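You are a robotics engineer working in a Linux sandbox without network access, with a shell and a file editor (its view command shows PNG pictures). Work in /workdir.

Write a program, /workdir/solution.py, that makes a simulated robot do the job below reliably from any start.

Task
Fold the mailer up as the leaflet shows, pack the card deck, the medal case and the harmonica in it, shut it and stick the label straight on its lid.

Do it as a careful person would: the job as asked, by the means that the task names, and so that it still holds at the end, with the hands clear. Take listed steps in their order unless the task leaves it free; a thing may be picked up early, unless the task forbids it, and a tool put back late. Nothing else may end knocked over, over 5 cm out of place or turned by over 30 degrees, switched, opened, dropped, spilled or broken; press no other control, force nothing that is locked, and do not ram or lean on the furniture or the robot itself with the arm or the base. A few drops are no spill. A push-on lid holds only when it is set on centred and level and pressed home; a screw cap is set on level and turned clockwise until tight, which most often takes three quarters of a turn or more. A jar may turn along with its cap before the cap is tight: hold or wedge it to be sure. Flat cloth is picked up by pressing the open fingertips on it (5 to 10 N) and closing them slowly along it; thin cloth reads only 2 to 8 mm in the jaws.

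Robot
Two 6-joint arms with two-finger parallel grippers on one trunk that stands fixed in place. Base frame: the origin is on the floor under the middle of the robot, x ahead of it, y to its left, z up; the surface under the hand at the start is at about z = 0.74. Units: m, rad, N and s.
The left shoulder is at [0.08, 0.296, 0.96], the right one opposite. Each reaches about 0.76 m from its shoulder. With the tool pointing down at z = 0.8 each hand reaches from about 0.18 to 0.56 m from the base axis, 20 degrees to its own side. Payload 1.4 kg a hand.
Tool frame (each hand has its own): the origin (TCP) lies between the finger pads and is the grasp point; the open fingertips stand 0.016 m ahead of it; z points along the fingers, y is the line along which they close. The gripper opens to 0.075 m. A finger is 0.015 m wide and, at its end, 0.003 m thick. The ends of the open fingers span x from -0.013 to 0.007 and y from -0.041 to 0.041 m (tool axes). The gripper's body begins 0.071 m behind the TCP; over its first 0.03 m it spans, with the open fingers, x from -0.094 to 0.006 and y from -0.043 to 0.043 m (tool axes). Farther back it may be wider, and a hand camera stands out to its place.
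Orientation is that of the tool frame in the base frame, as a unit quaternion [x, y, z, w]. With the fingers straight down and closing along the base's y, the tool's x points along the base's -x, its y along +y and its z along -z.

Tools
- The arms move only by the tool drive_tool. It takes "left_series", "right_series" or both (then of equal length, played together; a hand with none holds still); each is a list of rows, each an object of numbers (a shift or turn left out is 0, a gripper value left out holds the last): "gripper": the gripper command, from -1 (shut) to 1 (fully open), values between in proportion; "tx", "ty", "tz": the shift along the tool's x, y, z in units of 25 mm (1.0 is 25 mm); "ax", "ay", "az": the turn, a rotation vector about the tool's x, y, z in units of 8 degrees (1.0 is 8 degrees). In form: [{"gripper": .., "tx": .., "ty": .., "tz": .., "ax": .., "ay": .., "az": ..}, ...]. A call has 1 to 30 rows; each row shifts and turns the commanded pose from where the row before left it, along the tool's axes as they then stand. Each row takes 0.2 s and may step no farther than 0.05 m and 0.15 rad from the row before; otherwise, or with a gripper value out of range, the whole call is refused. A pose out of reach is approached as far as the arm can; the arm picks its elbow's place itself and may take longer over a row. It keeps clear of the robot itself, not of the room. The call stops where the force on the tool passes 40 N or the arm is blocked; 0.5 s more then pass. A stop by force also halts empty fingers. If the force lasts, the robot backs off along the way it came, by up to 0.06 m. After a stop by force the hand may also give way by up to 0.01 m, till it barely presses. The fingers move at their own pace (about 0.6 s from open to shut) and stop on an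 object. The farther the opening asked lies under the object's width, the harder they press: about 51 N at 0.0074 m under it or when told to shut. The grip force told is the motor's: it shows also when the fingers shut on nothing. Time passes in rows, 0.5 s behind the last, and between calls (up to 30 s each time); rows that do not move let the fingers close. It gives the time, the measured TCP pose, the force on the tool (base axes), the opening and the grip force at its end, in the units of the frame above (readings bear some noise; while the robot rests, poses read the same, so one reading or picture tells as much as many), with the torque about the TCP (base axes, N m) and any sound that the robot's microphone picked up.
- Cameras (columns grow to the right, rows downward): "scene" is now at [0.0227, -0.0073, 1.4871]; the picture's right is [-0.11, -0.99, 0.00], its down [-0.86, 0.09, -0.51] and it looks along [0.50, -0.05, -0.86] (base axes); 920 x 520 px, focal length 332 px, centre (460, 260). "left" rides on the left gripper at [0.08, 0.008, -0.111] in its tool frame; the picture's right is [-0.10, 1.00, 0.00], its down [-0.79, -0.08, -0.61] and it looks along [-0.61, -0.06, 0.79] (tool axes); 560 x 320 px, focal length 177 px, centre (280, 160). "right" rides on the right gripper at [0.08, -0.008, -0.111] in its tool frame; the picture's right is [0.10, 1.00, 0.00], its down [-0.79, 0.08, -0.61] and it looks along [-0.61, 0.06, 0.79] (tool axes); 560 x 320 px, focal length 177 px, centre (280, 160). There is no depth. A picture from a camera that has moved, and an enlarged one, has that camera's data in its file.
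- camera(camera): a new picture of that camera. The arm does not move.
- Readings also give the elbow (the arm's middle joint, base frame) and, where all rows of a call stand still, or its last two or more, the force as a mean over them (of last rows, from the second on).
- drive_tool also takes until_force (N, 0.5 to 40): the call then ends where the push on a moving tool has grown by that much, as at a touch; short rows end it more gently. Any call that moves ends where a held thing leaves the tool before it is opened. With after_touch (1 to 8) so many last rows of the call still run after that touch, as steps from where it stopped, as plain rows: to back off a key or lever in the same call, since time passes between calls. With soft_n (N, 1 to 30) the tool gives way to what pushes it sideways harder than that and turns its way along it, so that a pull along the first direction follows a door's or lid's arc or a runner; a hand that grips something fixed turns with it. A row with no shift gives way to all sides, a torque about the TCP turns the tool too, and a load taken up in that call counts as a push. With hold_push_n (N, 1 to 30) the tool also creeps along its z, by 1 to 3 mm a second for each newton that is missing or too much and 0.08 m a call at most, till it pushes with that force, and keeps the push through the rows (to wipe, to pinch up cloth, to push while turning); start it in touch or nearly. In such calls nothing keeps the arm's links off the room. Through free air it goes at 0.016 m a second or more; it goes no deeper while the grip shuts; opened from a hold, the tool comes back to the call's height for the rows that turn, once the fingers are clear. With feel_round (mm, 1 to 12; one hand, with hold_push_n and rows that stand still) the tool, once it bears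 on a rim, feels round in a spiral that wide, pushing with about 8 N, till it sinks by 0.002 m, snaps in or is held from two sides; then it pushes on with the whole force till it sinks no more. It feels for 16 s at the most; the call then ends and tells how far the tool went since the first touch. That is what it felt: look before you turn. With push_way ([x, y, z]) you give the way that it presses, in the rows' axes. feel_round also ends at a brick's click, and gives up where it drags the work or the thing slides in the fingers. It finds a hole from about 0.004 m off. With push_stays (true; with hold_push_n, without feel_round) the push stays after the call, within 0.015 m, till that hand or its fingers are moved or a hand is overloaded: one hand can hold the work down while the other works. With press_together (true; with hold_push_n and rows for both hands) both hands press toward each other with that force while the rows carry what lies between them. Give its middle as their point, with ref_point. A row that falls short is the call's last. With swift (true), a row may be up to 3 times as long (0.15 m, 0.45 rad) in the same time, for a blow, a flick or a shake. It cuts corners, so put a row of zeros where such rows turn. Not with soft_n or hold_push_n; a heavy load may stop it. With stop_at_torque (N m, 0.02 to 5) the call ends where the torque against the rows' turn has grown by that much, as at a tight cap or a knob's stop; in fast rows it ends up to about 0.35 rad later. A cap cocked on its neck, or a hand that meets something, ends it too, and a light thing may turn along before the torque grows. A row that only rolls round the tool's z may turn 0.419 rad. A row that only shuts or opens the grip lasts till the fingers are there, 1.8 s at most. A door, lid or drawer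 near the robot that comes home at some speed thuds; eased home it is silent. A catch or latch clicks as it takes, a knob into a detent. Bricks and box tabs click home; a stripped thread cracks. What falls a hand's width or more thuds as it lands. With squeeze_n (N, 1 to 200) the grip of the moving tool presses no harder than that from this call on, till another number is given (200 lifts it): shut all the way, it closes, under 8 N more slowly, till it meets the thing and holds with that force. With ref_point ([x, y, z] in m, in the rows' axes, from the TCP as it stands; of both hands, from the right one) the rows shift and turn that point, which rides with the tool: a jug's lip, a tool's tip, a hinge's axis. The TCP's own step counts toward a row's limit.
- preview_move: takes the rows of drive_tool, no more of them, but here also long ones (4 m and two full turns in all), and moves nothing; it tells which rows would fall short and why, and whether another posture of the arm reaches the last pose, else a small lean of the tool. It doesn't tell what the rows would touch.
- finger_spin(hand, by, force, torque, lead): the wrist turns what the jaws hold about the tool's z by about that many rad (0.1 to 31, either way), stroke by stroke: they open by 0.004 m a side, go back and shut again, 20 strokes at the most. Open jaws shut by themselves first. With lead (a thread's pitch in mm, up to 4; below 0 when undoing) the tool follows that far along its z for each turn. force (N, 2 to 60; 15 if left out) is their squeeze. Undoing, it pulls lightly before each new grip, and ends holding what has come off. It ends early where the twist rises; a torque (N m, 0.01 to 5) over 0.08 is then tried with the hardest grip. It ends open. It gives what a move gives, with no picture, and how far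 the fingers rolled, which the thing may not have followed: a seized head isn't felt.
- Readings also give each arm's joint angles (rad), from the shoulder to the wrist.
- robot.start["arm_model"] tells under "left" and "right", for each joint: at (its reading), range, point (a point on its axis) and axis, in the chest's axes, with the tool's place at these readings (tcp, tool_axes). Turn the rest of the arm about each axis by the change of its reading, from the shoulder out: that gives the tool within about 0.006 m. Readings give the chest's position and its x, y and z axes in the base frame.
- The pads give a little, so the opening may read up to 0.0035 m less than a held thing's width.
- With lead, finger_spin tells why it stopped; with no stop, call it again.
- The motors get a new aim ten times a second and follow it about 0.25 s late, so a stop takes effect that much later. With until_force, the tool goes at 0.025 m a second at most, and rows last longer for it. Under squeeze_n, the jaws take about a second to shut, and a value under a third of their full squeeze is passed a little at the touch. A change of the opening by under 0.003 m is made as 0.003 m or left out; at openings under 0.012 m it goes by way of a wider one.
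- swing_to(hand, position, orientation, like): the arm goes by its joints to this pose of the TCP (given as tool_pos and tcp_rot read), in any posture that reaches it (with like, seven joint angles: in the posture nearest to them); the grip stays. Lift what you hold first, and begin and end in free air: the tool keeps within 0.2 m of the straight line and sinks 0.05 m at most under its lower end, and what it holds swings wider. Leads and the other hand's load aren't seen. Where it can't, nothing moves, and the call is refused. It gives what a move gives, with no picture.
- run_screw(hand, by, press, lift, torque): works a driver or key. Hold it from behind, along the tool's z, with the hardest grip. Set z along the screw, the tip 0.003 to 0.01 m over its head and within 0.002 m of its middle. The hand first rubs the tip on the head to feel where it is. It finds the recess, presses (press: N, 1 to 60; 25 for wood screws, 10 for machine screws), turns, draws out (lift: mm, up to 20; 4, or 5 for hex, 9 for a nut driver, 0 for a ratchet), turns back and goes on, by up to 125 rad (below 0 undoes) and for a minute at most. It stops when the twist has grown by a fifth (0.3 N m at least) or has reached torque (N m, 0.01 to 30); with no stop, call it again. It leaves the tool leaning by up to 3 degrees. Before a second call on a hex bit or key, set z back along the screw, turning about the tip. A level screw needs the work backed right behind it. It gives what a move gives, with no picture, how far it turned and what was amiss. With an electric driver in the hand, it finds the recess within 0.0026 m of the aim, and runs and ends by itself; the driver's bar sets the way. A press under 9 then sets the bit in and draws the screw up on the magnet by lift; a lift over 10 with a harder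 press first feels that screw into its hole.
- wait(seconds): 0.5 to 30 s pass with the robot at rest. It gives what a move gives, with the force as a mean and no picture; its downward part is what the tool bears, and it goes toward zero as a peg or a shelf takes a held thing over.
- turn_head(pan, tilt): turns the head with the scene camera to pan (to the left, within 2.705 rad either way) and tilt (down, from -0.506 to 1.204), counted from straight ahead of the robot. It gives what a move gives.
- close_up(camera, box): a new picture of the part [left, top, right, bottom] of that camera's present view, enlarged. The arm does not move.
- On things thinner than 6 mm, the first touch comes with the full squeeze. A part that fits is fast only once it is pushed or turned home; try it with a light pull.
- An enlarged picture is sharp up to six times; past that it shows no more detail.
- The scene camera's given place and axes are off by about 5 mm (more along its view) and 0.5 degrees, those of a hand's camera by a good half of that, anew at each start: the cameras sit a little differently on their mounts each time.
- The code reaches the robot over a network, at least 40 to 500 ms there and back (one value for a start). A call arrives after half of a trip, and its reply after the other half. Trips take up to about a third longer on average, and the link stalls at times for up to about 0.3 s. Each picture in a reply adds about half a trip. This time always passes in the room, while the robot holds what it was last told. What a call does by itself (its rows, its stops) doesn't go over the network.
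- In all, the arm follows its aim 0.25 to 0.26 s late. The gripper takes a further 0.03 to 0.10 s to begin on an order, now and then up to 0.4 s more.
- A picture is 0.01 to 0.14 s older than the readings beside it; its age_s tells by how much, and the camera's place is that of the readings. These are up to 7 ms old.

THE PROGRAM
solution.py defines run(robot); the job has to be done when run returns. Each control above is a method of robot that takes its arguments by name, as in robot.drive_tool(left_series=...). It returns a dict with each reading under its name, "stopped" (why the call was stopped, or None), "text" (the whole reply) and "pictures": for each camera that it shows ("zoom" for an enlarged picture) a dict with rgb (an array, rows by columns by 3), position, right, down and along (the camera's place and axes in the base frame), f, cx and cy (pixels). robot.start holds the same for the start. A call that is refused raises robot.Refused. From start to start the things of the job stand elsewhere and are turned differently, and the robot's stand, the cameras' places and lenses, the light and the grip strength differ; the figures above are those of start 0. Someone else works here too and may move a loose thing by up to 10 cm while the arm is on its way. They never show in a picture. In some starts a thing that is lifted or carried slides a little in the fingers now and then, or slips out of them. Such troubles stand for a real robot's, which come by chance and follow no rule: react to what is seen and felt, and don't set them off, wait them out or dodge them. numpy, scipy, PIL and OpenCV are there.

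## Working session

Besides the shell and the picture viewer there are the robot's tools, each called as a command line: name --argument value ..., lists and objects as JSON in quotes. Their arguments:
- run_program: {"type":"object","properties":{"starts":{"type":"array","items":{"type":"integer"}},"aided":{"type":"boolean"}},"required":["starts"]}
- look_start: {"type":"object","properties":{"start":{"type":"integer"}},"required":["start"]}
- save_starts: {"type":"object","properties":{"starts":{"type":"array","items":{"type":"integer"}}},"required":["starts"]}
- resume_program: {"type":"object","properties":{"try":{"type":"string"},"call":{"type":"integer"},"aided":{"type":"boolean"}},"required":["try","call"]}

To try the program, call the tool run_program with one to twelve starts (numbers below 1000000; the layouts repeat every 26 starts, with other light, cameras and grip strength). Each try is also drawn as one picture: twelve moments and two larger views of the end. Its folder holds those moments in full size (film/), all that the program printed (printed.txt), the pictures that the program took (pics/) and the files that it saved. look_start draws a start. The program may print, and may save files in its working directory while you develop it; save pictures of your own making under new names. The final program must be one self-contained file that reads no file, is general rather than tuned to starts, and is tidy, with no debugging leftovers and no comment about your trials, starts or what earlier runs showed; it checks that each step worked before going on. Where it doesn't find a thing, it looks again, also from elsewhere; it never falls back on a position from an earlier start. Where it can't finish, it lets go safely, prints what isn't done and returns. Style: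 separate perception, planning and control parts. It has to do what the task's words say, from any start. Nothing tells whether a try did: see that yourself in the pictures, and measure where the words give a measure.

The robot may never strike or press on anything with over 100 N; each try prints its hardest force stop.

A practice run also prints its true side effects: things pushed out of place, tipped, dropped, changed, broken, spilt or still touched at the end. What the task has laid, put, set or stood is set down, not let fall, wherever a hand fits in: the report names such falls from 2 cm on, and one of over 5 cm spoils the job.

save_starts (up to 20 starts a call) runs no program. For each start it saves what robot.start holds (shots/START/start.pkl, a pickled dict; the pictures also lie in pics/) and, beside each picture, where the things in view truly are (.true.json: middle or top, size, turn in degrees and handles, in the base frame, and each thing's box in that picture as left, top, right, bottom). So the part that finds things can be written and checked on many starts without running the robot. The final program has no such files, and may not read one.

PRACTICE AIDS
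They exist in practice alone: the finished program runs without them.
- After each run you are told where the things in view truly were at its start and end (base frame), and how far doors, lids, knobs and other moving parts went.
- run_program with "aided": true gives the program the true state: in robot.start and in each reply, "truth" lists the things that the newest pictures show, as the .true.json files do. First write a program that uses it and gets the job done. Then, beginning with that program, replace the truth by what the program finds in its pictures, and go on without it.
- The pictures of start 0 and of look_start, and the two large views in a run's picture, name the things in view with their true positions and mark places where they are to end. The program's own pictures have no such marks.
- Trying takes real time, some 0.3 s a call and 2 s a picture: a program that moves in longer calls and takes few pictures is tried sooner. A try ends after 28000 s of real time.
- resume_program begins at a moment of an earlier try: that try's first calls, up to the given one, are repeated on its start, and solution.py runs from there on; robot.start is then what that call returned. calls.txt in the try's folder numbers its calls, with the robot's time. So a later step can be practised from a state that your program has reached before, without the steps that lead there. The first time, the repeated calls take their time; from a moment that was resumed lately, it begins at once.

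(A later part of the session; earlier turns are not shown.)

```bash
cd /workdir && wc -l src/* exp/* dev/* | tail -80
```

```text
      66 src/a_geo.py
     160 src/b_arm.py
     120 src/c_mailer.py
     210 src/e_plan.py
     153 src/f_control.py
      24 exp/back1.py
      35 exp/back2.py
      31 exp/back3.py
      13 exp/creep.py
      10 exp/ear1.py
      20 exp/flick1.py
      16 exp/flick2.py
      18 exp/flick3.py
      20 exp/front1.py
      10 exp/lab0.py
      14 exp/lid1.py
       7 exp/lid2.py
      56 exp/p2.py
      43 exp/p3.py
      39 exp/p4.py
     129 exp/p5.py
       4 exp/p6.py
       2 exp/pack1.py
     363 exp/prim.py
       9 exp/right1.py
       8 exp/right2.py
      14 exp/right3.py
       5 exp/side1.py
      12 exp/side2.py
       5 exp/walls0.py
      10 exp/walls1.py
      16 exp/walls2.py
      10 dev/armm.py
      12 dev/base0.py
      58 dev/cal.pkl
      64 dev/cal0.py
      29 dev/cal1.py
       1 dev/cal12.py
       1 dev/cal12n.py
      46 dev/cal2.py
      25 dev/cal3.py
      34 dev/cal4.py
      18 dev/cal5.py
      52 dev/ctl0.py
      57 dev/ctl1.py
      52 dev/ctl2.py
      23 dev/dry.py
      27 dev/e1.py
      26 dev/e2.py
      32 dev/e3.py
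      27 dev/fake.py
     125 dev/h.py
      44 dev/kin.py
      21 dev/lay.py
       9 dev/lg
       7 dev/lib.py
   16142 dev/m0.png
   16597 dev/m12.png
   15185 dev/m18.png
    5319 dev/m24.png
   16308 dev/m6.png
      11 dev/mk
       1 dev/mk.sh
   68155 dev/obs.pkl
      58 dev/p1.py
      15 dev/q1.py
       8 dev/q2.py
       7 dev/q3.py
      14 dev/q4.py
      12 dev/sheet.py
      39 dev/sph.py
    3228 dev/t.png
      23 dev/t.py
    4422 dev/t2.png
      29 dev/u.py
  148015 total
```

```bash
cd /workdir && cat src/a_geo.py src/b_arm.py src/c_mailer.py
```

```text
import numpy as np
import cv2
from scipy.ndimage import map_coordinates
from scipy.optimize import least_squares
from scipy.spatial.transform import Rotation

# ======================================================================
# Geometry
# ======================================================================

EX, EY, EZ = np.eye(3)
SIDES = ("left", "right")
TABLE_Z = 0.74


def unit(v):
    v = np.asarray(v, float)
    return v / np.maximum(np.linalg.norm(v, axis=-1, keepdims=True), 1e-12)


def dot(a, b):
    return np.sum(a * b, axis=-1)


def rotation(vector):
    """Rotation matrix of a rotation vector (rad); also for a stack of them."""
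    return Rotation.from_rotvec(vector).as_matrix()


def rotation_vector(matrix):
    return Rotation.from_matrix(matrix).as_rotvec()


def turned(axis, degrees):
    """Matrix of a turn about a unit axis."""
    x, y, z = axis
    cross = np.array([[0, -z, y], [z, 0, -x], [-y, x, 0]], float)
    angle = np.radians(degrees)
    return np.eye(3) + np.sin(angle) * cross + (1 - np.cos(angle)) * cross @ cross


def frame(axes=np.eye(3), origin=(0, 0, 0)):
    """Homogeneous transform; axes and origin may be stacks."""
    axes, origin = np.asarray(axes, float), np.asarray(origin, float)
    result = np.zeros(np.broadcast_shapes(axes.shape[:-2], origin.shape[:-1]) + (4, 4))
    result[..., :3, :3] = axes
    result[..., :3, 3] = origin
    result[..., 3, 3] = 1
    return result


def inverse(T):
    axes = np.swapaxes(T[..., :3, :3], -1, -2)
    return frame(axes, -(axes @ T[..., :3, 3:])[..., 0])


def place(T, points):
    """Points given in the frame T, in the frame that T is given in."""
    points = np.asarray(points, float)
    if points.ndim == 1:
        return T[..., :3, :3] @ points + T[..., :3, 3]
    return points @ np.swapaxes(T[..., :3, :3], -1, -2) + T[..., None, :3, 3]


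def wrap(degrees, period=360):
    return (degrees + period / 2) % period - period / 2


# ======================================================================
# Model of an arm
# ======================================================================

UPPER_ARM, FOREARM, FOREARM_OFFSET, WRIST_LINK = 0.264, 0.245, 0.060, 0.074
SHOULDER_OFFSET = 0.020
TCP_FROM_WRIST = np.array([0.044, 0.0, 0.1664])
USED_JOINTS = [0, 1, 3, 4, 5, 6]
LINK_MASSES = (1.47, 0.98, 0.47, 0.40, 0.60)
JOINT_STIFFNESS = np.array([80.0, 80.0, 80.0, 10.0, 10.0, 10.0])
JOINT_LAG = np.array([0.0025, 0.005, 0.003, 0.002, 0.004, 0.0035])
TIP = np.array([0.001, 0.0, 0.016])
WIDE_OPEN = 0.075

# Spread of an arm's errors: joint zeros, tilt and shift of its foot, shift and turn of its camera, sag.
ERROR_SPREAD = np.repeat([0.04, 0.04, 0.012, 0.005, 0.003, 0.005, 0.003, 0.003], 3)


def capsule_spheres(capsules):
    """Rows (link, x, y, z, radius) that fill capsules given as (link, end, end, radius)."""
    rows = []
    for link, a, b, radius in capsules:
        count = int(np.ceil(np.linalg.norm(np.subtract(a, b)) / max(radius, 0.008))) + 1
        rows += [(link, *centre, radius) for centre in np.linspace(a, b, count)]
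    return np.array(rows)


BODY_SPHERES = capsule_spheres(
    [(5, (x, -0.029, -0.086), (x, 0.029, -0.086), 0.018) for x in (-0.078, -0.055, -0.033, -0.010)]
    + [(5, (-0.01, 0, -0.115), (0.07, 0, -0.118), 0.010), (5, (0.087, 0, -0.12), (0.087, 0, -0.12), 0.021),
       (4, (0, 0, 0), (0, 0, 0.06), 0.034), (3, (-0.04, 0, 0.074), (-0.066, 0, 0.074), 0.039),
       (3, (-0.04, 0, 0.03), (-0.05, 0, 0.06), 0.027), (3, (0, -0.02, 0), (0, 0.02, 0), 0.034),
       (2, (-0.055, 0, 0.02), (-0.06, 0, 0.22), 0.037), (2, (0, -0.02, 0), (0, 0.02, 0), 0.042),
       (1, (0, 0, 0.12), (0, 0, 0.24), 0.04)])

# A finger is a wedge: by height z, the far end of its slanted edge and its half thickness.
FINGER_SPHERES = capsule_spheres(
    [(5, (0.006 - r, r, z), (far + r, r, z), r) for z, far, r in (
        (0.0145, -0.005, 0.0015), (0.008, -0.012, 0.0025), (0.0, -0.020, 0.0037), (-0.01, -0.030, 0.0052),
        (-0.021, -0.041, 0.0068), (-0.034, -0.054, 0.0087), (-0.047, -0.073, 0.0105), (-0.06, -0.094, 0.0125))])
NO_LOAD = np.zeros((0, 5))


class Arm:
    """Kinematics of one arm. Joint angles and poses may be stacks."""

    def __init__(self, start, side):
        self.side = side
        model = start["arm_model"][side]
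        self.limits = np.array(model["range"])[USED_JOINTS]
        points = np.array(model["point"]) + start["chest position"]
        self.base = np.array([points[0][0], points[0][1], points[1][2]])
        self.errors = np.zeros(len(ERROR_SPREAD))
        self.load = NO_LOAD

    def links(self, q):
        """Frames of the turret, upper arm, forearm, wrist link, wrist and tool."""
        q = np.asarray(q, float)
        zero = np.zeros_like(q[..., 0])
        out = np.stack([np.cos(q[..., 0]), -np.sin(q[..., 0]), zero], -1)
        across = np.stack([np.sin(q[..., 0]), np.cos(q[..., 0]), zero], -1)

        def pitched(angle):
            c, s = np.cos(angle)[..., None], np.sin(angle)[..., None]
            return out * c - EZ * s, out * s + EZ * c

        def axes(x, y, z):
            return np.stack([x, y, z], -1)

        x2, z2 = pitched(q[..., 1])
        x3, z3 = pitched(q[..., 1] + q[..., 2])
        x4, z4 = pitched(q[..., 1] + q[..., 2] + q[..., 3])
        shoulder = self.base + SHOULDER_OFFSET * out
        elbow = shoulder + UPPER_ARM * z2
        knuckle = elbow + FOREARM * z3 - FOREARM_OFFSET * x3
        wrist = knuckle + WRIST_LINK * z4
        c5, s5, c6, s6 = (f(q[..., j, None]) for j in (4, 5) for f in (np.cos, np.sin))
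        z5, y5 = z4 * s5 - across * c5, across * s5 + z4 * c5
        tool = axes(x4 * c6 - y5 * s6, x4 * s6 + y5 * c6, z5)
        all_axes = [axes(out, across, EZ + 0 * out), axes(x2, across, z2), axes(x3, across, z3),
                    axes(x4, across, z4), axes(x4, y5, z5), tool]
        origins = [self.base + 0 * out, shoulder, elbow, knuckle, wrist, wrist + tool @ TCP_FROM_WRIST]
        return frame(np.stack(all_axes, -3), np.stack(origins, -2))

    def tool(self, q):
        return self.links(q)[..., 5, :, :]

    def solve(self, T):
        """Joint angles for tool poses, and how far inside its limits the arm then is (rad)."""
        x, z = T[..., :3, 0], T[..., :3, 2]
        wrist = T[..., :3, 3] - T[..., :3, :3] @ TCP_FROM_WRIST - self.base
        q1 = -np.arctan2(wrist[..., 1], wrist[..., 0])
        out = np.stack([np.cos(q1), -np.sin(q1), 0 * q1], -1)
        across = np.stack([np.sin(q1), np.cos(q1), 0 * q1], -1)
        pitch = np.arctan2(dot(z, out), z[..., 2]) % (2 * np.pi)
        q5 = np.arccos(np.clip(-dot(z, across), -1, 1))
        x4 = out * np.cos(pitch)[..., None] - EZ * np.sin(pitch)[..., None]
        q6 = np.arctan2(-dot(x, np.cross(z, x4)), dot(x, x4))
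        r = dot(wrist, out) - SHOULDER_OFFSET - WRIST_LINK * np.sin(pitch)
        h = wrist[..., 2] - WRIST_LINK * np.cos(pitch)
        lower = np.hypot(FOREARM, FOREARM_OFFSET)
        cosine = (r * r + h * h - UPPER_ARM ** 2 - lower ** 2) / (2 * UPPER_ARM * lower)
        bend = np.arccos(np.clip(cosine, -1, 1))
        q2 = np.arctan2(r, h) - np.arctan2(lower * np.sin(bend), UPPER_ARM + lower * np.cos(bend))
        q3 = bend + np.arctan2(FOREARM_OFFSET, FOREARM)
        q = np.stack([q1, q2, q3, pitch - q2 - q3, q5, q6], -1)
        slack = np.minimum(q - self.limits[:, 0], self.limits[:, 1] - q).min(-1)
        return q, np.minimum(slack, (0.985 - cosine) * 2)

    def jacobian(self, q, point=(0, 0, 0)):
        """Rates of a tool point's place and of the tool's turn, by joint."""
        L = self.links(q)
        axes = np.stack([-L[..., 0, :3, 2], L[..., 1, :3, 1], L[..., 2, :3, 1], L[..., 3, :3, 1],
                         -L[..., 4, :3, 0], -L[..., 5, :3, 2]], -2)
        arms = place(L[..., 5, :, :], point)[..., None, :] - L[..., :3, 3][..., [0, 1, 2, 3, 4, 4], :]
        return np.swapaxes(np.concatenate([np.cross(axes, arms), axes], -1), -1, -2)

    def weight_torques(self, q):
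        """Torque of the arm's own weight on each joint (N m)."""
        L = self.links(q)
        origins = L[..., :3, 3]
        centres = [(origins[..., 1, :] + origins[..., 2, :]) / 2, (origins[..., 2, :] + origins[..., 3, :]) / 2,
                   (origins[..., 3, :] + origins[..., 4, :]) / 2, origins[..., 4, :],
                   place(L[..., 5, :, :], [-0.04, 0, -0.1])]
        axes = [L[..., 1, :3, 1], L[..., 2, :3, 1], L[..., 3, :3, 1], -L[..., 4, :3, 0], -L[..., 5, :3, 2]]
        torques = np.zeros(np.shape(q))
        for j, pivot in enumerate((1, 2, 3, 4, 4)):
            for mass, centre in zip(LINK_MASSES[j:], centres[j:]):
                lever = centre - origins[..., pivot, :]
                torques[..., j + 1] += 9.81 * mass * dot(np.cross(lever, -EZ), axes[j])
        return torques

    def mount(self, errors):
        """How the arm's foot truly stands, against where it is said to stand."""
        tilt = rotation(errors[6:9])
        return frame(tilt, self.base + errors[9:12] - tilt @ self.base)

    def true_links(self, q, errors=None):
        errors = self.errors if errors is None else errors
        bent = q + errors[:6] + errors[18:24] * self.weight_torques(q)
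        return self.mount(errors) @ self.links(bent)

    def true_tool(self, q, errors=None):
        return self.true_links(q, errors)[..., 5, :, :]

    def reach(self, T):
        """Motor angles that truly bring the tool to T, and the slack to the limits."""
        bent, stretch = self.solve(inverse(self.mount(self.errors)) @ T)
        q = bent - self.errors[:6] - self.errors[18:24] * self.weight_torques(bent)
        stretch = np.minimum(stretch, self.solve(self.tool(q))[1])
        return q, stretch

    def spheres(self, q, opening):
        """Centres and radii of spheres that cover the arm; the fingers' come first."""
        fingers = np.concatenate([(FINGER_SPHERES + [0, 0, opening / 2, 0, 0]) * [1, 1, s, 1, 1] for s in (1, -1)])
        table = np.concatenate([fingers, BODY_SPHERES, self.load])
        L = self.true_links(q)[..., table[:, 0].astype(int), :, :]
        return (L[..., :3, :3] @ table[:, 1:4, None])[..., 0] + L[..., :3, 3], table[:, 4]


# ======================================================================
# Model of the mailer and of the room
# ======================================================================

CARD = 0.003
SIGN = {"left": -1, "right": 1}
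OTHER = {"left": "right", "right": "left"}


class Panel:
    """A convex piece of the blank, in the flat blank's axes: x right, y toward the lid, z up."""

    def __init__(self, corners, parent=None, hinge=(0, 0), outward=(1, 0)):
        corners = np.array(corners, float)
        if cv2.contourArea(corners.astype(np.float32), oriented=True) < 0:
            corners = corners[::-1]
        self.corners = np.c_[corners, np.zeros(len(corners))]
        self.normals = unit(np.cross(np.roll(self.corners, -1, 0) - self.corners, EZ))
        self.parent = parent
        self.hinge = np.array([*hinge, 0.0])
        self.outward = np.array([*outward, 0.0])
        self.axis = np.cross(self.outward, EZ)

    def outside(self, points):
        """How far points lie outside the outline, seen along the panel's normal."""
        return (points @ self.normals.T - dot(self.corners, self.normals)).max(-1)


def blank_panels():
    def both_ways(half):
        return half + [(-x, y) for x, y in half[::-1]]

    panels = {
        "base": Panel(both_ways([(0.0983, -0.059), (0.0983, 0.059)])),
        "front wall": Panel(both_ways([(0.095, -0.1315), (0.095, -0.059)]), "base", (0, -0.059), (0, -1)),
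        "back wall": Panel(both_ways([(0.095, 0.059), (0.095, 0.132)]), "base", (0, 0.059), (0, 1)),
        "lid": Panel(both_ways([(0.0868, 0.132), (0.0868, 0.2469)]), "back wall", (0, 0.132), (0, 1)),
        "tuck flap": Panel(both_ways([(0.0822, 0.2469), (0.0822, 0.2935), (0.0763, 0.3076), (0.0622, 0.3135)]),
                           "lid", (0, 0.2469), (0, 1))}
    ear = [(0.095, 0.0625), (0.146, 0.0625), (0.149, 0.0655), (0.149, 0.115), (0.123, 0.128), (0.095, 0.130)]
    wing = [(0.0868, 0.1335), (0.105, 0.137), (0.120, 0.146), (0.136, 0.163), (0.150, 0.183), (0.150, 0.2175),
            (0.0868, 0.240)]

    def strip(near, far, near_half, far_half):
        return [(near, -near_half), (far, -far_half), (far, far_half), (near, near_half)]

    for side, s in SIGN.items():
        for name, corners, parent, hinge in (
                ("front ear", [(x, -y) for x, y in ear], "front wall", 0.095),
                ("back ear", ear, "back wall", 0.095),
                ("lid wing", wing, "lid", 0.0868),
                ("outer wall", strip(0.0983, 0.1713, 0.0605, 0.0605), "base", 0.0983),
                ("wall top", strip(0.1713, 0.1782, 0.0565, 0.0565), side + " outer wall", 0.1713),
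                ("inner wall", strip(0.1782, 0.2487, 0.0565, 0.054), side + " wall top", 0.1782)):
            panels[f"{side} {name}"] = Panel([(s * x, y) for x, y in corners], parent, (s * hinge, 0), (s, 0))
    return panels


PANELS = blank_panels()
CREASES = [name for name in PANELS if name != "base"]


class Mailer:
    """Where the mailer lies and how far each crease is folded (degrees)."""

    def __init__(self, x, y, yaw, angles=None):
        self.x, self.y, self.yaw = x, y, yaw
        self.angles = dict(angles or dict.fromkeys(CREASES, 0.0))
        self.pose = frame(turned(EZ, yaw), (x, y, TABLE_Z + CARD / 2))

    def folded(self, angles):
        return Mailer(self.x, self.y, self.yaw, {**self.angles, **angles})

    def moved(self, x, y, yaw):
        return Mailer(x, y, yaw, self.angles)

    def frames(self):
        """For each panel, the transform from the flat blank's axes to the room."""
        frames = {"base": self.pose}
        for name in CREASES:
            panel = PANELS[name]
            fold = turned(panel.axis, self.angles[name])
            frames[name] = frames[panel.parent] @ frame(fold, panel.hinge - fold @ panel.hinge)
        return frames

    def point(self, x, y, z):
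        return place(self.pose, [x, y, z])

    def way(self, x, y, z):
        return self.pose[:3, :3] @ unit([x, y, z])

    def distance(self, points, skip=()):
        """Distance of points from the card."""
        nearest = np.full(points.shape[:-1], np.inf)
        for name, T in self.frames().items():
            if name not in skip:
                local = (points - T[:3, 3]) @ T[:3, :3]
                across = np.abs(local[..., 2]) - CARD / 2
                along = PANELS[name].outside(local)
                gap = np.hypot(np.maximum(across, 0), np.maximum(along, 0)) + np.minimum(np.maximum(across, along), 0)
                nearest = np.minimum(nearest, gap)
        return nearest


class Block:
    """An upright box: an item, the feeder, the leaflet's stand, the robot's platform."""

    def __init__(self, centre, yaw, size):
        self.centre, self.yaw, self.size = np.array(centre, float), yaw, np.array(size, float)
        self.pose = frame(turned(EZ, yaw), self.centre)

    def distance(self, points):
        beyond = np.abs((points - self.centre) @ self.pose[:3, :3]) - self.size / 2
        return np.linalg.norm(np.maximum(beyond, 0), axis=-1) + np.minimum(beyond.max(-1), 0)


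PLATFORM = Block((-0.05, 0, 0.885), 0, (0.41, 0.84, 0.045))
TRUNK = Block((-0.03, 0, 1.1), 0, (0.18, 0.14, 0.9))
```

```bash
cd /workdir && cat src/e_plan.py src/f_control.py
```

```text
# ======================================================================
# Planning
# ======================================================================

ARM_GAP = 0.02
FINGER_COUNT = 2 * len(FINGER_SPHERES)
BULKY = np.r_[0:FINGER_COUNT:3, FINGER_COUNT:FINGER_COUNT + len(BODY_SPHERES)]


def leaning(toward, degrees):
    """Straight down, leant by so many degrees toward a level direction."""
    return unit(toward) * np.sin(np.radians(degrees)) - EZ * np.cos(np.radians(degrees))


def aimed(along, edge):
    """Tool axes: the fingers point along `along`, their straight edge (and the camera) faces `edge`."""
    z = unit(along)
    x = unit(edge - dot(edge, z)[..., None] * z)
    return np.stack([x, np.cross(z, x), z], -1)


def fingertip(axes, toward, opening):
    """The tool point at the end of the inner face of the finger that lies toward `toward`."""
    return TIP + EY * np.sign(axes[:, 1] @ toward) * opening / 2


class Waypoint:
    """A tool point brought to a place, with a jaw opening and a force that the tool is to exert there."""

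    def __init__(self, axes, target, point=TIP, opening=None, force=(0, 0, 0)):
        self.axes, self.target, self.point = axes, np.array(target, float), np.array(point, float)
        self.opening, self.force = opening, np.array(force, float)

    @property
    def pose(self):
        return frame(self.axes, self.target - self.axes @ self.point)

    def but(self, shift=(0, 0, 0), **changes):
        values = {**vars(self), **changes}
        values["target"] = values["target"] + np.asarray(shift, float)
        return Waypoint(**values)

    def toward(self, other, share):
        turn = rotation_vector(self.axes.T @ other.axes)
        begin = place(self.pose, other.point)
        opening = other.opening
        if opening is not None and self.opening is not None and self.opening > 0:
            opening = self.opening + (opening - self.opening) * share
        return Waypoint(self.axes @ rotation(turn * share), begin + (other.target - begin) * share, other.point,
                        opening, self.force + (other.force - self.force) * share)


class Room:
    """What the arms have to keep clear of."""

    def __init__(self, hands):
        self.hands = hands
        self.mailer = None
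        self.blocks = {}

    def gaps(self, side, q, opening, mailer=None, skip=(), other=None):
        """Clearances of the fingers and of the rest of the arm, by obstacle, for stacks of joint angles."""
        centres, radii = self.hands[side].arm.spheres(q, opening)
        distances = {"table": centres[..., 2] - TABLE_Z}
        for name, block in {**self.blocks, "platform": PLATFORM, "trunk": TRUNK}.items():
            if name not in skip:
                distances[name] = block.distance(centres) - (ARM_GAP if block in (PLATFORM, TRUNK) else 0)
        mailer = mailer or self.mailer
        if mailer and "mailer" not in skip:
            distances["mailer"] = mailer.distance(centres, skip)
        if "arm" not in skip:
            partner = self.hands[OTHER[side]]
            theirs, their_radii = partner.arm.spheres(*(other or (partner.q, partner.opening)))
            squares = dot(centres, centres)[..., None] + dot(theirs, theirs) - 2 * centres @ theirs.T
            distances["arm"] = (np.sqrt(np.maximum(squares, 0)) - their_radii).min(-1) - ARM_GAP
        return {name: ((d - radii)[..., :FINGER_COUNT].min(-1), (d - radii)[..., FINGER_COUNT:].min(-1))
                for name, d in distances.items()}

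    def clearance(self, side, q, opening, **options):
        return np.min([np.minimum(*pair) for pair in self.gaps(side, q, opening, **options).values()], axis=0)

    def poke_margin(self, side, q, mailer, opening=0):
        """Clearance from things, where the very ends of the fingers may touch."""
        centres, radii = self.hands[side].arm.spheres(q, opening)
        allowance = np.zeros(len(radii))
        allowance[:FINGER_COUNT] = np.tile(np.interp(FINGER_SPHERES[:, 3], [-0.05, -0.01, 0.008], [0, 0.008, 0.03]), 2)
        distances = [centres[..., 2] - TABLE_Z, mailer.distance(centres)]
        distances += [block.distance(centres) for block in self.blocks.values()]
        return (np.min(distances, axis=0) - radii + allowance).min(-1)

    def robot_margin(self, side, q, others=None, opening=0):
        """Clearance from the robot's own body and from postures of the other arm (its present one by default)."""
        partner = self.hands[OTHER[side]]
        centres, radii = self.hands[side].arm.spheres(q, opening)
        centres, radii = centres[..., BULKY, :], radii[BULKY]
        nearest = np.minimum(PLATFORM.distance(centres), TRUNK.distance(centres))
        for posture in partner.postures() if others is None else others:
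            theirs, their_radii = (values[BULKY] for values in partner.arm.spheres(*posture))
            squares = dot(centres, centres)[..., None] + dot(theirs, theirs) - 2 * centres @ theirs.T
            nearest = np.minimum(nearest, (np.sqrt(np.maximum(squares, 0)) - their_radii).min(-1))
        return (nearest - radii).min(-1) - ARM_GAP

    def route(self, side, begin, end, opening, margin=0.02, skip=()):
        """Joint angles from begin to end between which straight lines keep clear, or None."""
        arm = self.hands[side].arm
        at_ends = self.clearance(side, np.array([begin, end]), opening, skip=skip)
        tips = place(arm.tool(np.array([begin, end])), TIP)

        def is_free(a, b):
            q = np.linspace(a, b, int(np.abs(b - a).max() / 0.04) + 2)
            away = np.linalg.norm(place(arm.tool(q), TIP)[:, None] - tips, axis=-1)
            needed = np.minimum(margin, (at_ends - 0.002 + 0.2 * away).min(-1))
            return bool(np.all(self.clearance(side, q, opening, skip=skip) >= needed))

        def escapes(q):
            T = arm.tool(q)
            for shift in (0.06 * EZ, -0.06 * T[:3, 2], 0.12 * EZ, -0.12 * T[:3, 2], 0.06 * EZ - 0.06 * T[:3, 2]):
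                angles, slack = arm.solve(frame(T[:3, :3], T[:3, 3] + shift))
                if slack > 0:
                    yield angles

        if is_free(begin, end):
            return [begin, end]
        trees = [[[q]] + [[q, via] for via in escapes(q) if is_free(q, via)] for q in (begin, end)]
        for first in trees[0]:
            for last in trees[1]:
                if is_free(first[-1], last[-1]):
                    return first + last[::-1]
        random = np.random.default_rng(0)
        for attempt in range(300):
            grown, facing = trees[attempt % 2], trees[1 - attempt % 2]
            via = grown[random.integers(len(grown))][-1] if attempt % 3 else (begin + end) / 2
            via = via + random.normal(0, 0.25, 6) * [1, 1, 1, 1, 1, 2] + [0, -0.1, 0, 0, 0, 0]
            if arm.solve(arm.tool(via))[1] < 0.05 or np.any(via < arm.limits[:, 0]) or np.any(via > arm.limits[:, 1]):
                continue
            branch, partner = (min(tree, key=lambda b: np.abs(b[-1] - via).sum()) for tree in (grown, facing))
            if is_free(branch[-1], via):
                grown.append(branch + [via])
                if is_free(via, partner[-1]):
                    joined = grown[-1] + partner[::-1]
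                    return joined[::-1] if attempt % 2 else joined
        return None


TIP_CORNERS = TIP + np.array([(x, y, 0) for x in (-0.005, 0.005) for y in (-0.003, 0.003)])
POKE_AXES = np.array([aimed(leaning(turned(EZ, way) @ EX, lean), turned(EZ, way + roll) @ EX)
                      for lean in (8, 20, 32, 44, 56, 68) for way in range(0, 360, 45 if lean < 10 else 20)
                      for roll in range(0, 360, 30)])


class Touch:
    """A spot that the shut fingertips press on, the way they press, the force and the mailer's shape meanwhile."""

    def __init__(self, spot, way, force, mailer):
        self.spot, self.way, self.force, self.mailer = spot, unit(way), np.array(force, float), mailer

    def tool_points(self, axes):
        """The part of the tips that meets the spot first."""
        weights = np.exp((self.way @ axes) @ TIP_CORNERS.T / 0.0007)
        return weights @ TIP_CORNERS / weights.sum(-1, keepdims=True)

    def waypoint(self, axes):
        return Waypoint(axes, self.spot, self.tool_points(axes), 0, self.force)


def rate_pokes(room, side, touch, axes, others):
    """Joint angles and margins (m) for the tool axes that may serve for a touch."""
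    arm = room.hands[side].arm
    axes = axes[axes[:, :, 2] @ touch.way > -0.15]
    q, slack = arm.reach(frame(axes, touch.spot - (axes @ touch.tool_points(axes)[..., None])[..., 0]))
    keep = slack > 0.08
    axes, q, slack = axes[keep], q[keep], slack[keep]
    give = touch.force @ arm.jacobian(q, TIP)[:, :3] / JOINT_STIFFNESS
    aims = q + give
    margin = np.minimum(np.minimum(slack, arm.solve(arm.tool(aims))[1]) * 0.08, (0.3 - np.abs(give).max(1)) * 0.2)
    for stage in range(3):
        keep = np.argsort(-margin)[:np.clip(np.sum(margin > 0.002), 40, None)]
        axes, q, aims, margin = axes[keep], q[keep], aims[keep], margin[keep]
        if stage == 0:
            margin = np.minimum(margin, room.poke_margin(side, q, touch.mailer))
        elif stage == 1:
            for angles in (q, aims):
                margin = np.minimum(margin, room.robot_margin(side, angles, others))
    return axes, q, margin


def plan_pokes(room, side, touches, keys=6, others=None):
    """Waypoints for a row of touches, with the tool turned so that it keeps clear; and the least margin."""
    chosen = np.unique(np.linspace(0, len(touches) - 1, keys).round().astype(int))
    layers, costs, links = [], None, []
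    for k in chosen:
        axes, q, margin = rate_pokes(room, side, touches[k], POKE_AXES, others)
        if len(q) == 0:
            return None, -np.inf
        own = np.exp(-margin / 0.007) + 0.01 * np.abs(q[:, 5]) + 0.03 * axes[:, 2, 2]
        if layers:
            total = costs[:, None] + 0.3 * np.sum((layers[-1][1][:, None] - q) ** 2, axis=-1)
            links.append(total.argmin(0))
            own = own + total.min(0)
        costs = own
        layers.append((axes, q, margin))
    picks = [costs.argmin()]
    for link in links[::-1]:
        picks.insert(0, link[picks[0]])
    key_q = np.array([layer[1][i] for layer, i in zip(layers, picks)])
    q = np.stack([np.interp(np.arange(len(touches)), chosen, column) for column in key_q.T], -1)
    axes = room.hands[side].arm.true_tool(q)[:, :3, :3]
    return [t.waypoint(a) for t, a in zip(touches, axes)], min(layer[2][i] for layer, i in zip(layers, picks))


# ======================================================================
# Control
# ======================================================================

class Setback(Exception):
    """A step did not go as planned."""


class Hand:
    """One arm's model, what it was last told and what it last read."""

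    def __init__(self, start, side):
        self.side = side
        self.arm = Arm(start, side)
        self.read(start)
        self.adopt_reading()

    def read(self, reply):
        axes = Rotation.from_quat(reply[self.side + "_tcp_rot"]).as_matrix()
        self.read_pose = frame(axes, reply[self.side + "_tool_pos"])
        self.q = self.arm.solve(self.read_pose)[0]
        self.opening = reply[self.side + "_width"]

    def adopt_reading(self):
        self.command = self.read_pose
        self.aim = self.q
        self.lead = np.zeros(6)
        self.goal = Waypoint(self.pose[:3, :3], place(self.pose, TIP), opening=self.opening)

    @property
    def pose(self):
        return self.arm.true_tool(self.q)

    def postures(self):
        """Joint angles and opening, as they are and as they are commanded."""
        return [(self.q, self.opening), (self.arm.solve(self.command)[0], self.opening)]

    def miss(self):
        """From where the goal's tool point is to where it should be."""
        return self.goal.target - place(self.pose, self.goal.point)

    def force(self):
        """The force that the tool exerts, from how far the soft joints trail their command."""
        torques = JOINT_STIFFNESS * (self.arm.solve(self.command)[0] - self.q)
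        J = self.arm.jacobian(self.q, self.goal.point)[:3]
        weights = 1 / (JOINT_STIFFNESS * JOINT_LAG)
        return np.linalg.lstsq(J.T * weights[:, None], torques * weights, rcond=None)[0]

    def motor_aims(self, waypoints):
        """Joint angles at the waypoints, and what is added to them to exert the waypoints' forces."""
        q, _ = self.arm.reach(np.array([w.pose for w in waypoints]))
        J = [self.arm.jacobian(angles, w.point)[:3] for angles, w in zip(q, waypoints)]
        return q, np.array([j.T @ w.force for j, w in zip(J, waypoints)]) / JOINT_STIFFNESS


class Controller:
    """Turns waypoints into rows for the robot."""

    def __init__(self, robot):
        self.robot = robot
        self.hands = {side: Hand(robot.start, side) for side in SIDES}
        self.settings = {}

    def take(self, reply):
        for hand in self.hands.values():
            hand.read(reply)
        return reply

    def wait(self, seconds):
        self.take(self.robot.wait(seconds=seconds))

    def follow(self, pace=0.008, **paths):
        """Lead each named hand through its waypoints; `pace` is the longest step (m) in 0.2 s."""
        count = max(len(path) for path in paths.values())
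        fine = {side: [] for side in paths}
        for i in range(count):
            legs = {}
            for side, path in paths.items():
                begin = fine[side][-1] if fine[side] else self.hands[side].goal
                legs[side] = (begin, path[min(i, len(path) - 1)])
            steps = max(self.steps_for(side, *leg, pace) for side, leg in legs.items())
            for side, (begin, end) in legs.items():
                fine[side] += [begin.toward(end, (k + 1) / steps) for k in range(steps)]
        self.play({side: (*self.hands[side].motor_aims(path), path) for side, path in fine.items()})

    def steps_for(self, side, begin, end, pace):
        hand = self.hands[side]
        q, push = hand.motor_aims([begin, end])
        first, last = hand.arm.tool(q + push)
        length = np.linalg.norm(last[:3, 3] - first[:3, 3])
        turn = np.linalg.norm(rotation_vector(first[:3, :3].T @ last[:3, :3]))
        return max(1, int(np.ceil(max(length / pace, turn / min(0.12, 10 * pace)))))

    def play(self, plans):
        """Send joint aims (angles, additions for force, waypoints) to the robot, ahead by the joints' friction."""
        commands = {}
        for side, (q, push, path) in plans.items():
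            hand = self.hands[side]
            commands[side] = []
            for angles, extra in zip(q, push):
                hand.lead = np.clip(hand.lead + 2 * (angles - hand.aim), -JOINT_LAG, JOINT_LAG)
                hand.aim = angles
                commands[side].append(hand.arm.tool(angles + extra + hand.lead))
        rows = {side: [] for side in plans}
        for i in range(len(next(iter(commands.values())))):
            steps = {side: inverse(self.hands[side].command) @ poses[i] for side, poses in commands.items()}
            parts = 1 + int(max(max(np.linalg.norm(d[:3, 3]) / 0.048, np.linalg.norm(rotation_vector(d[:3, :3])) / 0.145)
                                for d in steps.values()))
            for side, step in steps.items():
                rows[side] += self.rows_for(step, parts, plans[side][2][i].opening)
                self.hands[side].command = commands[side][i]
        for side, (_, _, path) in plans.items():
            hand = self.hands[side]
            hand.goal = path[-1].but(opening=hand.goal.opening if path[-1].opening is None else path[-1].opening)
        for i in range(0, len(next(iter(rows.values()))), 30):
            series = {side + "_series": rows[side][i:i + 30] for side in rows}
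            reply = self.take(self.robot.drive_tool(**series, **self.settings))
            self.settings = {}
            if reply["stopped"]:
                for side in rows:
                    self.hands[side].adopt_reading()
                raise Setback("a move was stopped: " + reply["stopped"])

    @staticmethod
    def rows_for(step, parts, opening):
        turn = rotation_vector(step[:3, :3]) / parts
        rows = []
        for k in range(parts):
            shift = rotation(-k * turn) @ step[:3, 3] / parts
            values = np.r_[shift / 0.025, np.degrees(turn) / 8]
            rows.append(dict(zip(("tx", "ty", "tz", "ax", "ay", "az"), map(float, values))))
            if opening is not None:
                rows[-1]["gripper"] = float(np.clip(2 * opening / WIDE_OPEN - 1, -1, 1))
        return rows

    def move(self, side, *path, pace=0.008):
        self.follow(pace, **{side: list(path)})

    def glide(self, side, joints, end):
        """Go through free air along straight lines between joint angles, ending at the waypoint `end`."""
        q = [joints[0]]
        for a, b in zip(joints[:-1], joints[1:]):
            steps = int(np.ceil(np.abs((b - a) / [0.08, 0.08, 0.1, 0.14, 0.14, 0.14]).max() + 1e-9))
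            q += list(np.linspace(a, b, steps + 1)[1:])
        q = np.array(q[1:])
        self.play({side: (q, 0 * q, [end] * len(q))})

    def grip(self, side, force):
        """Shut the jaws on a thing, pressing no harder than `force` (N)."""
        self.settings = {"squeeze_n": force}
        self.move(side, *[self.hands[side].goal.but(opening=0)] * 6)
```

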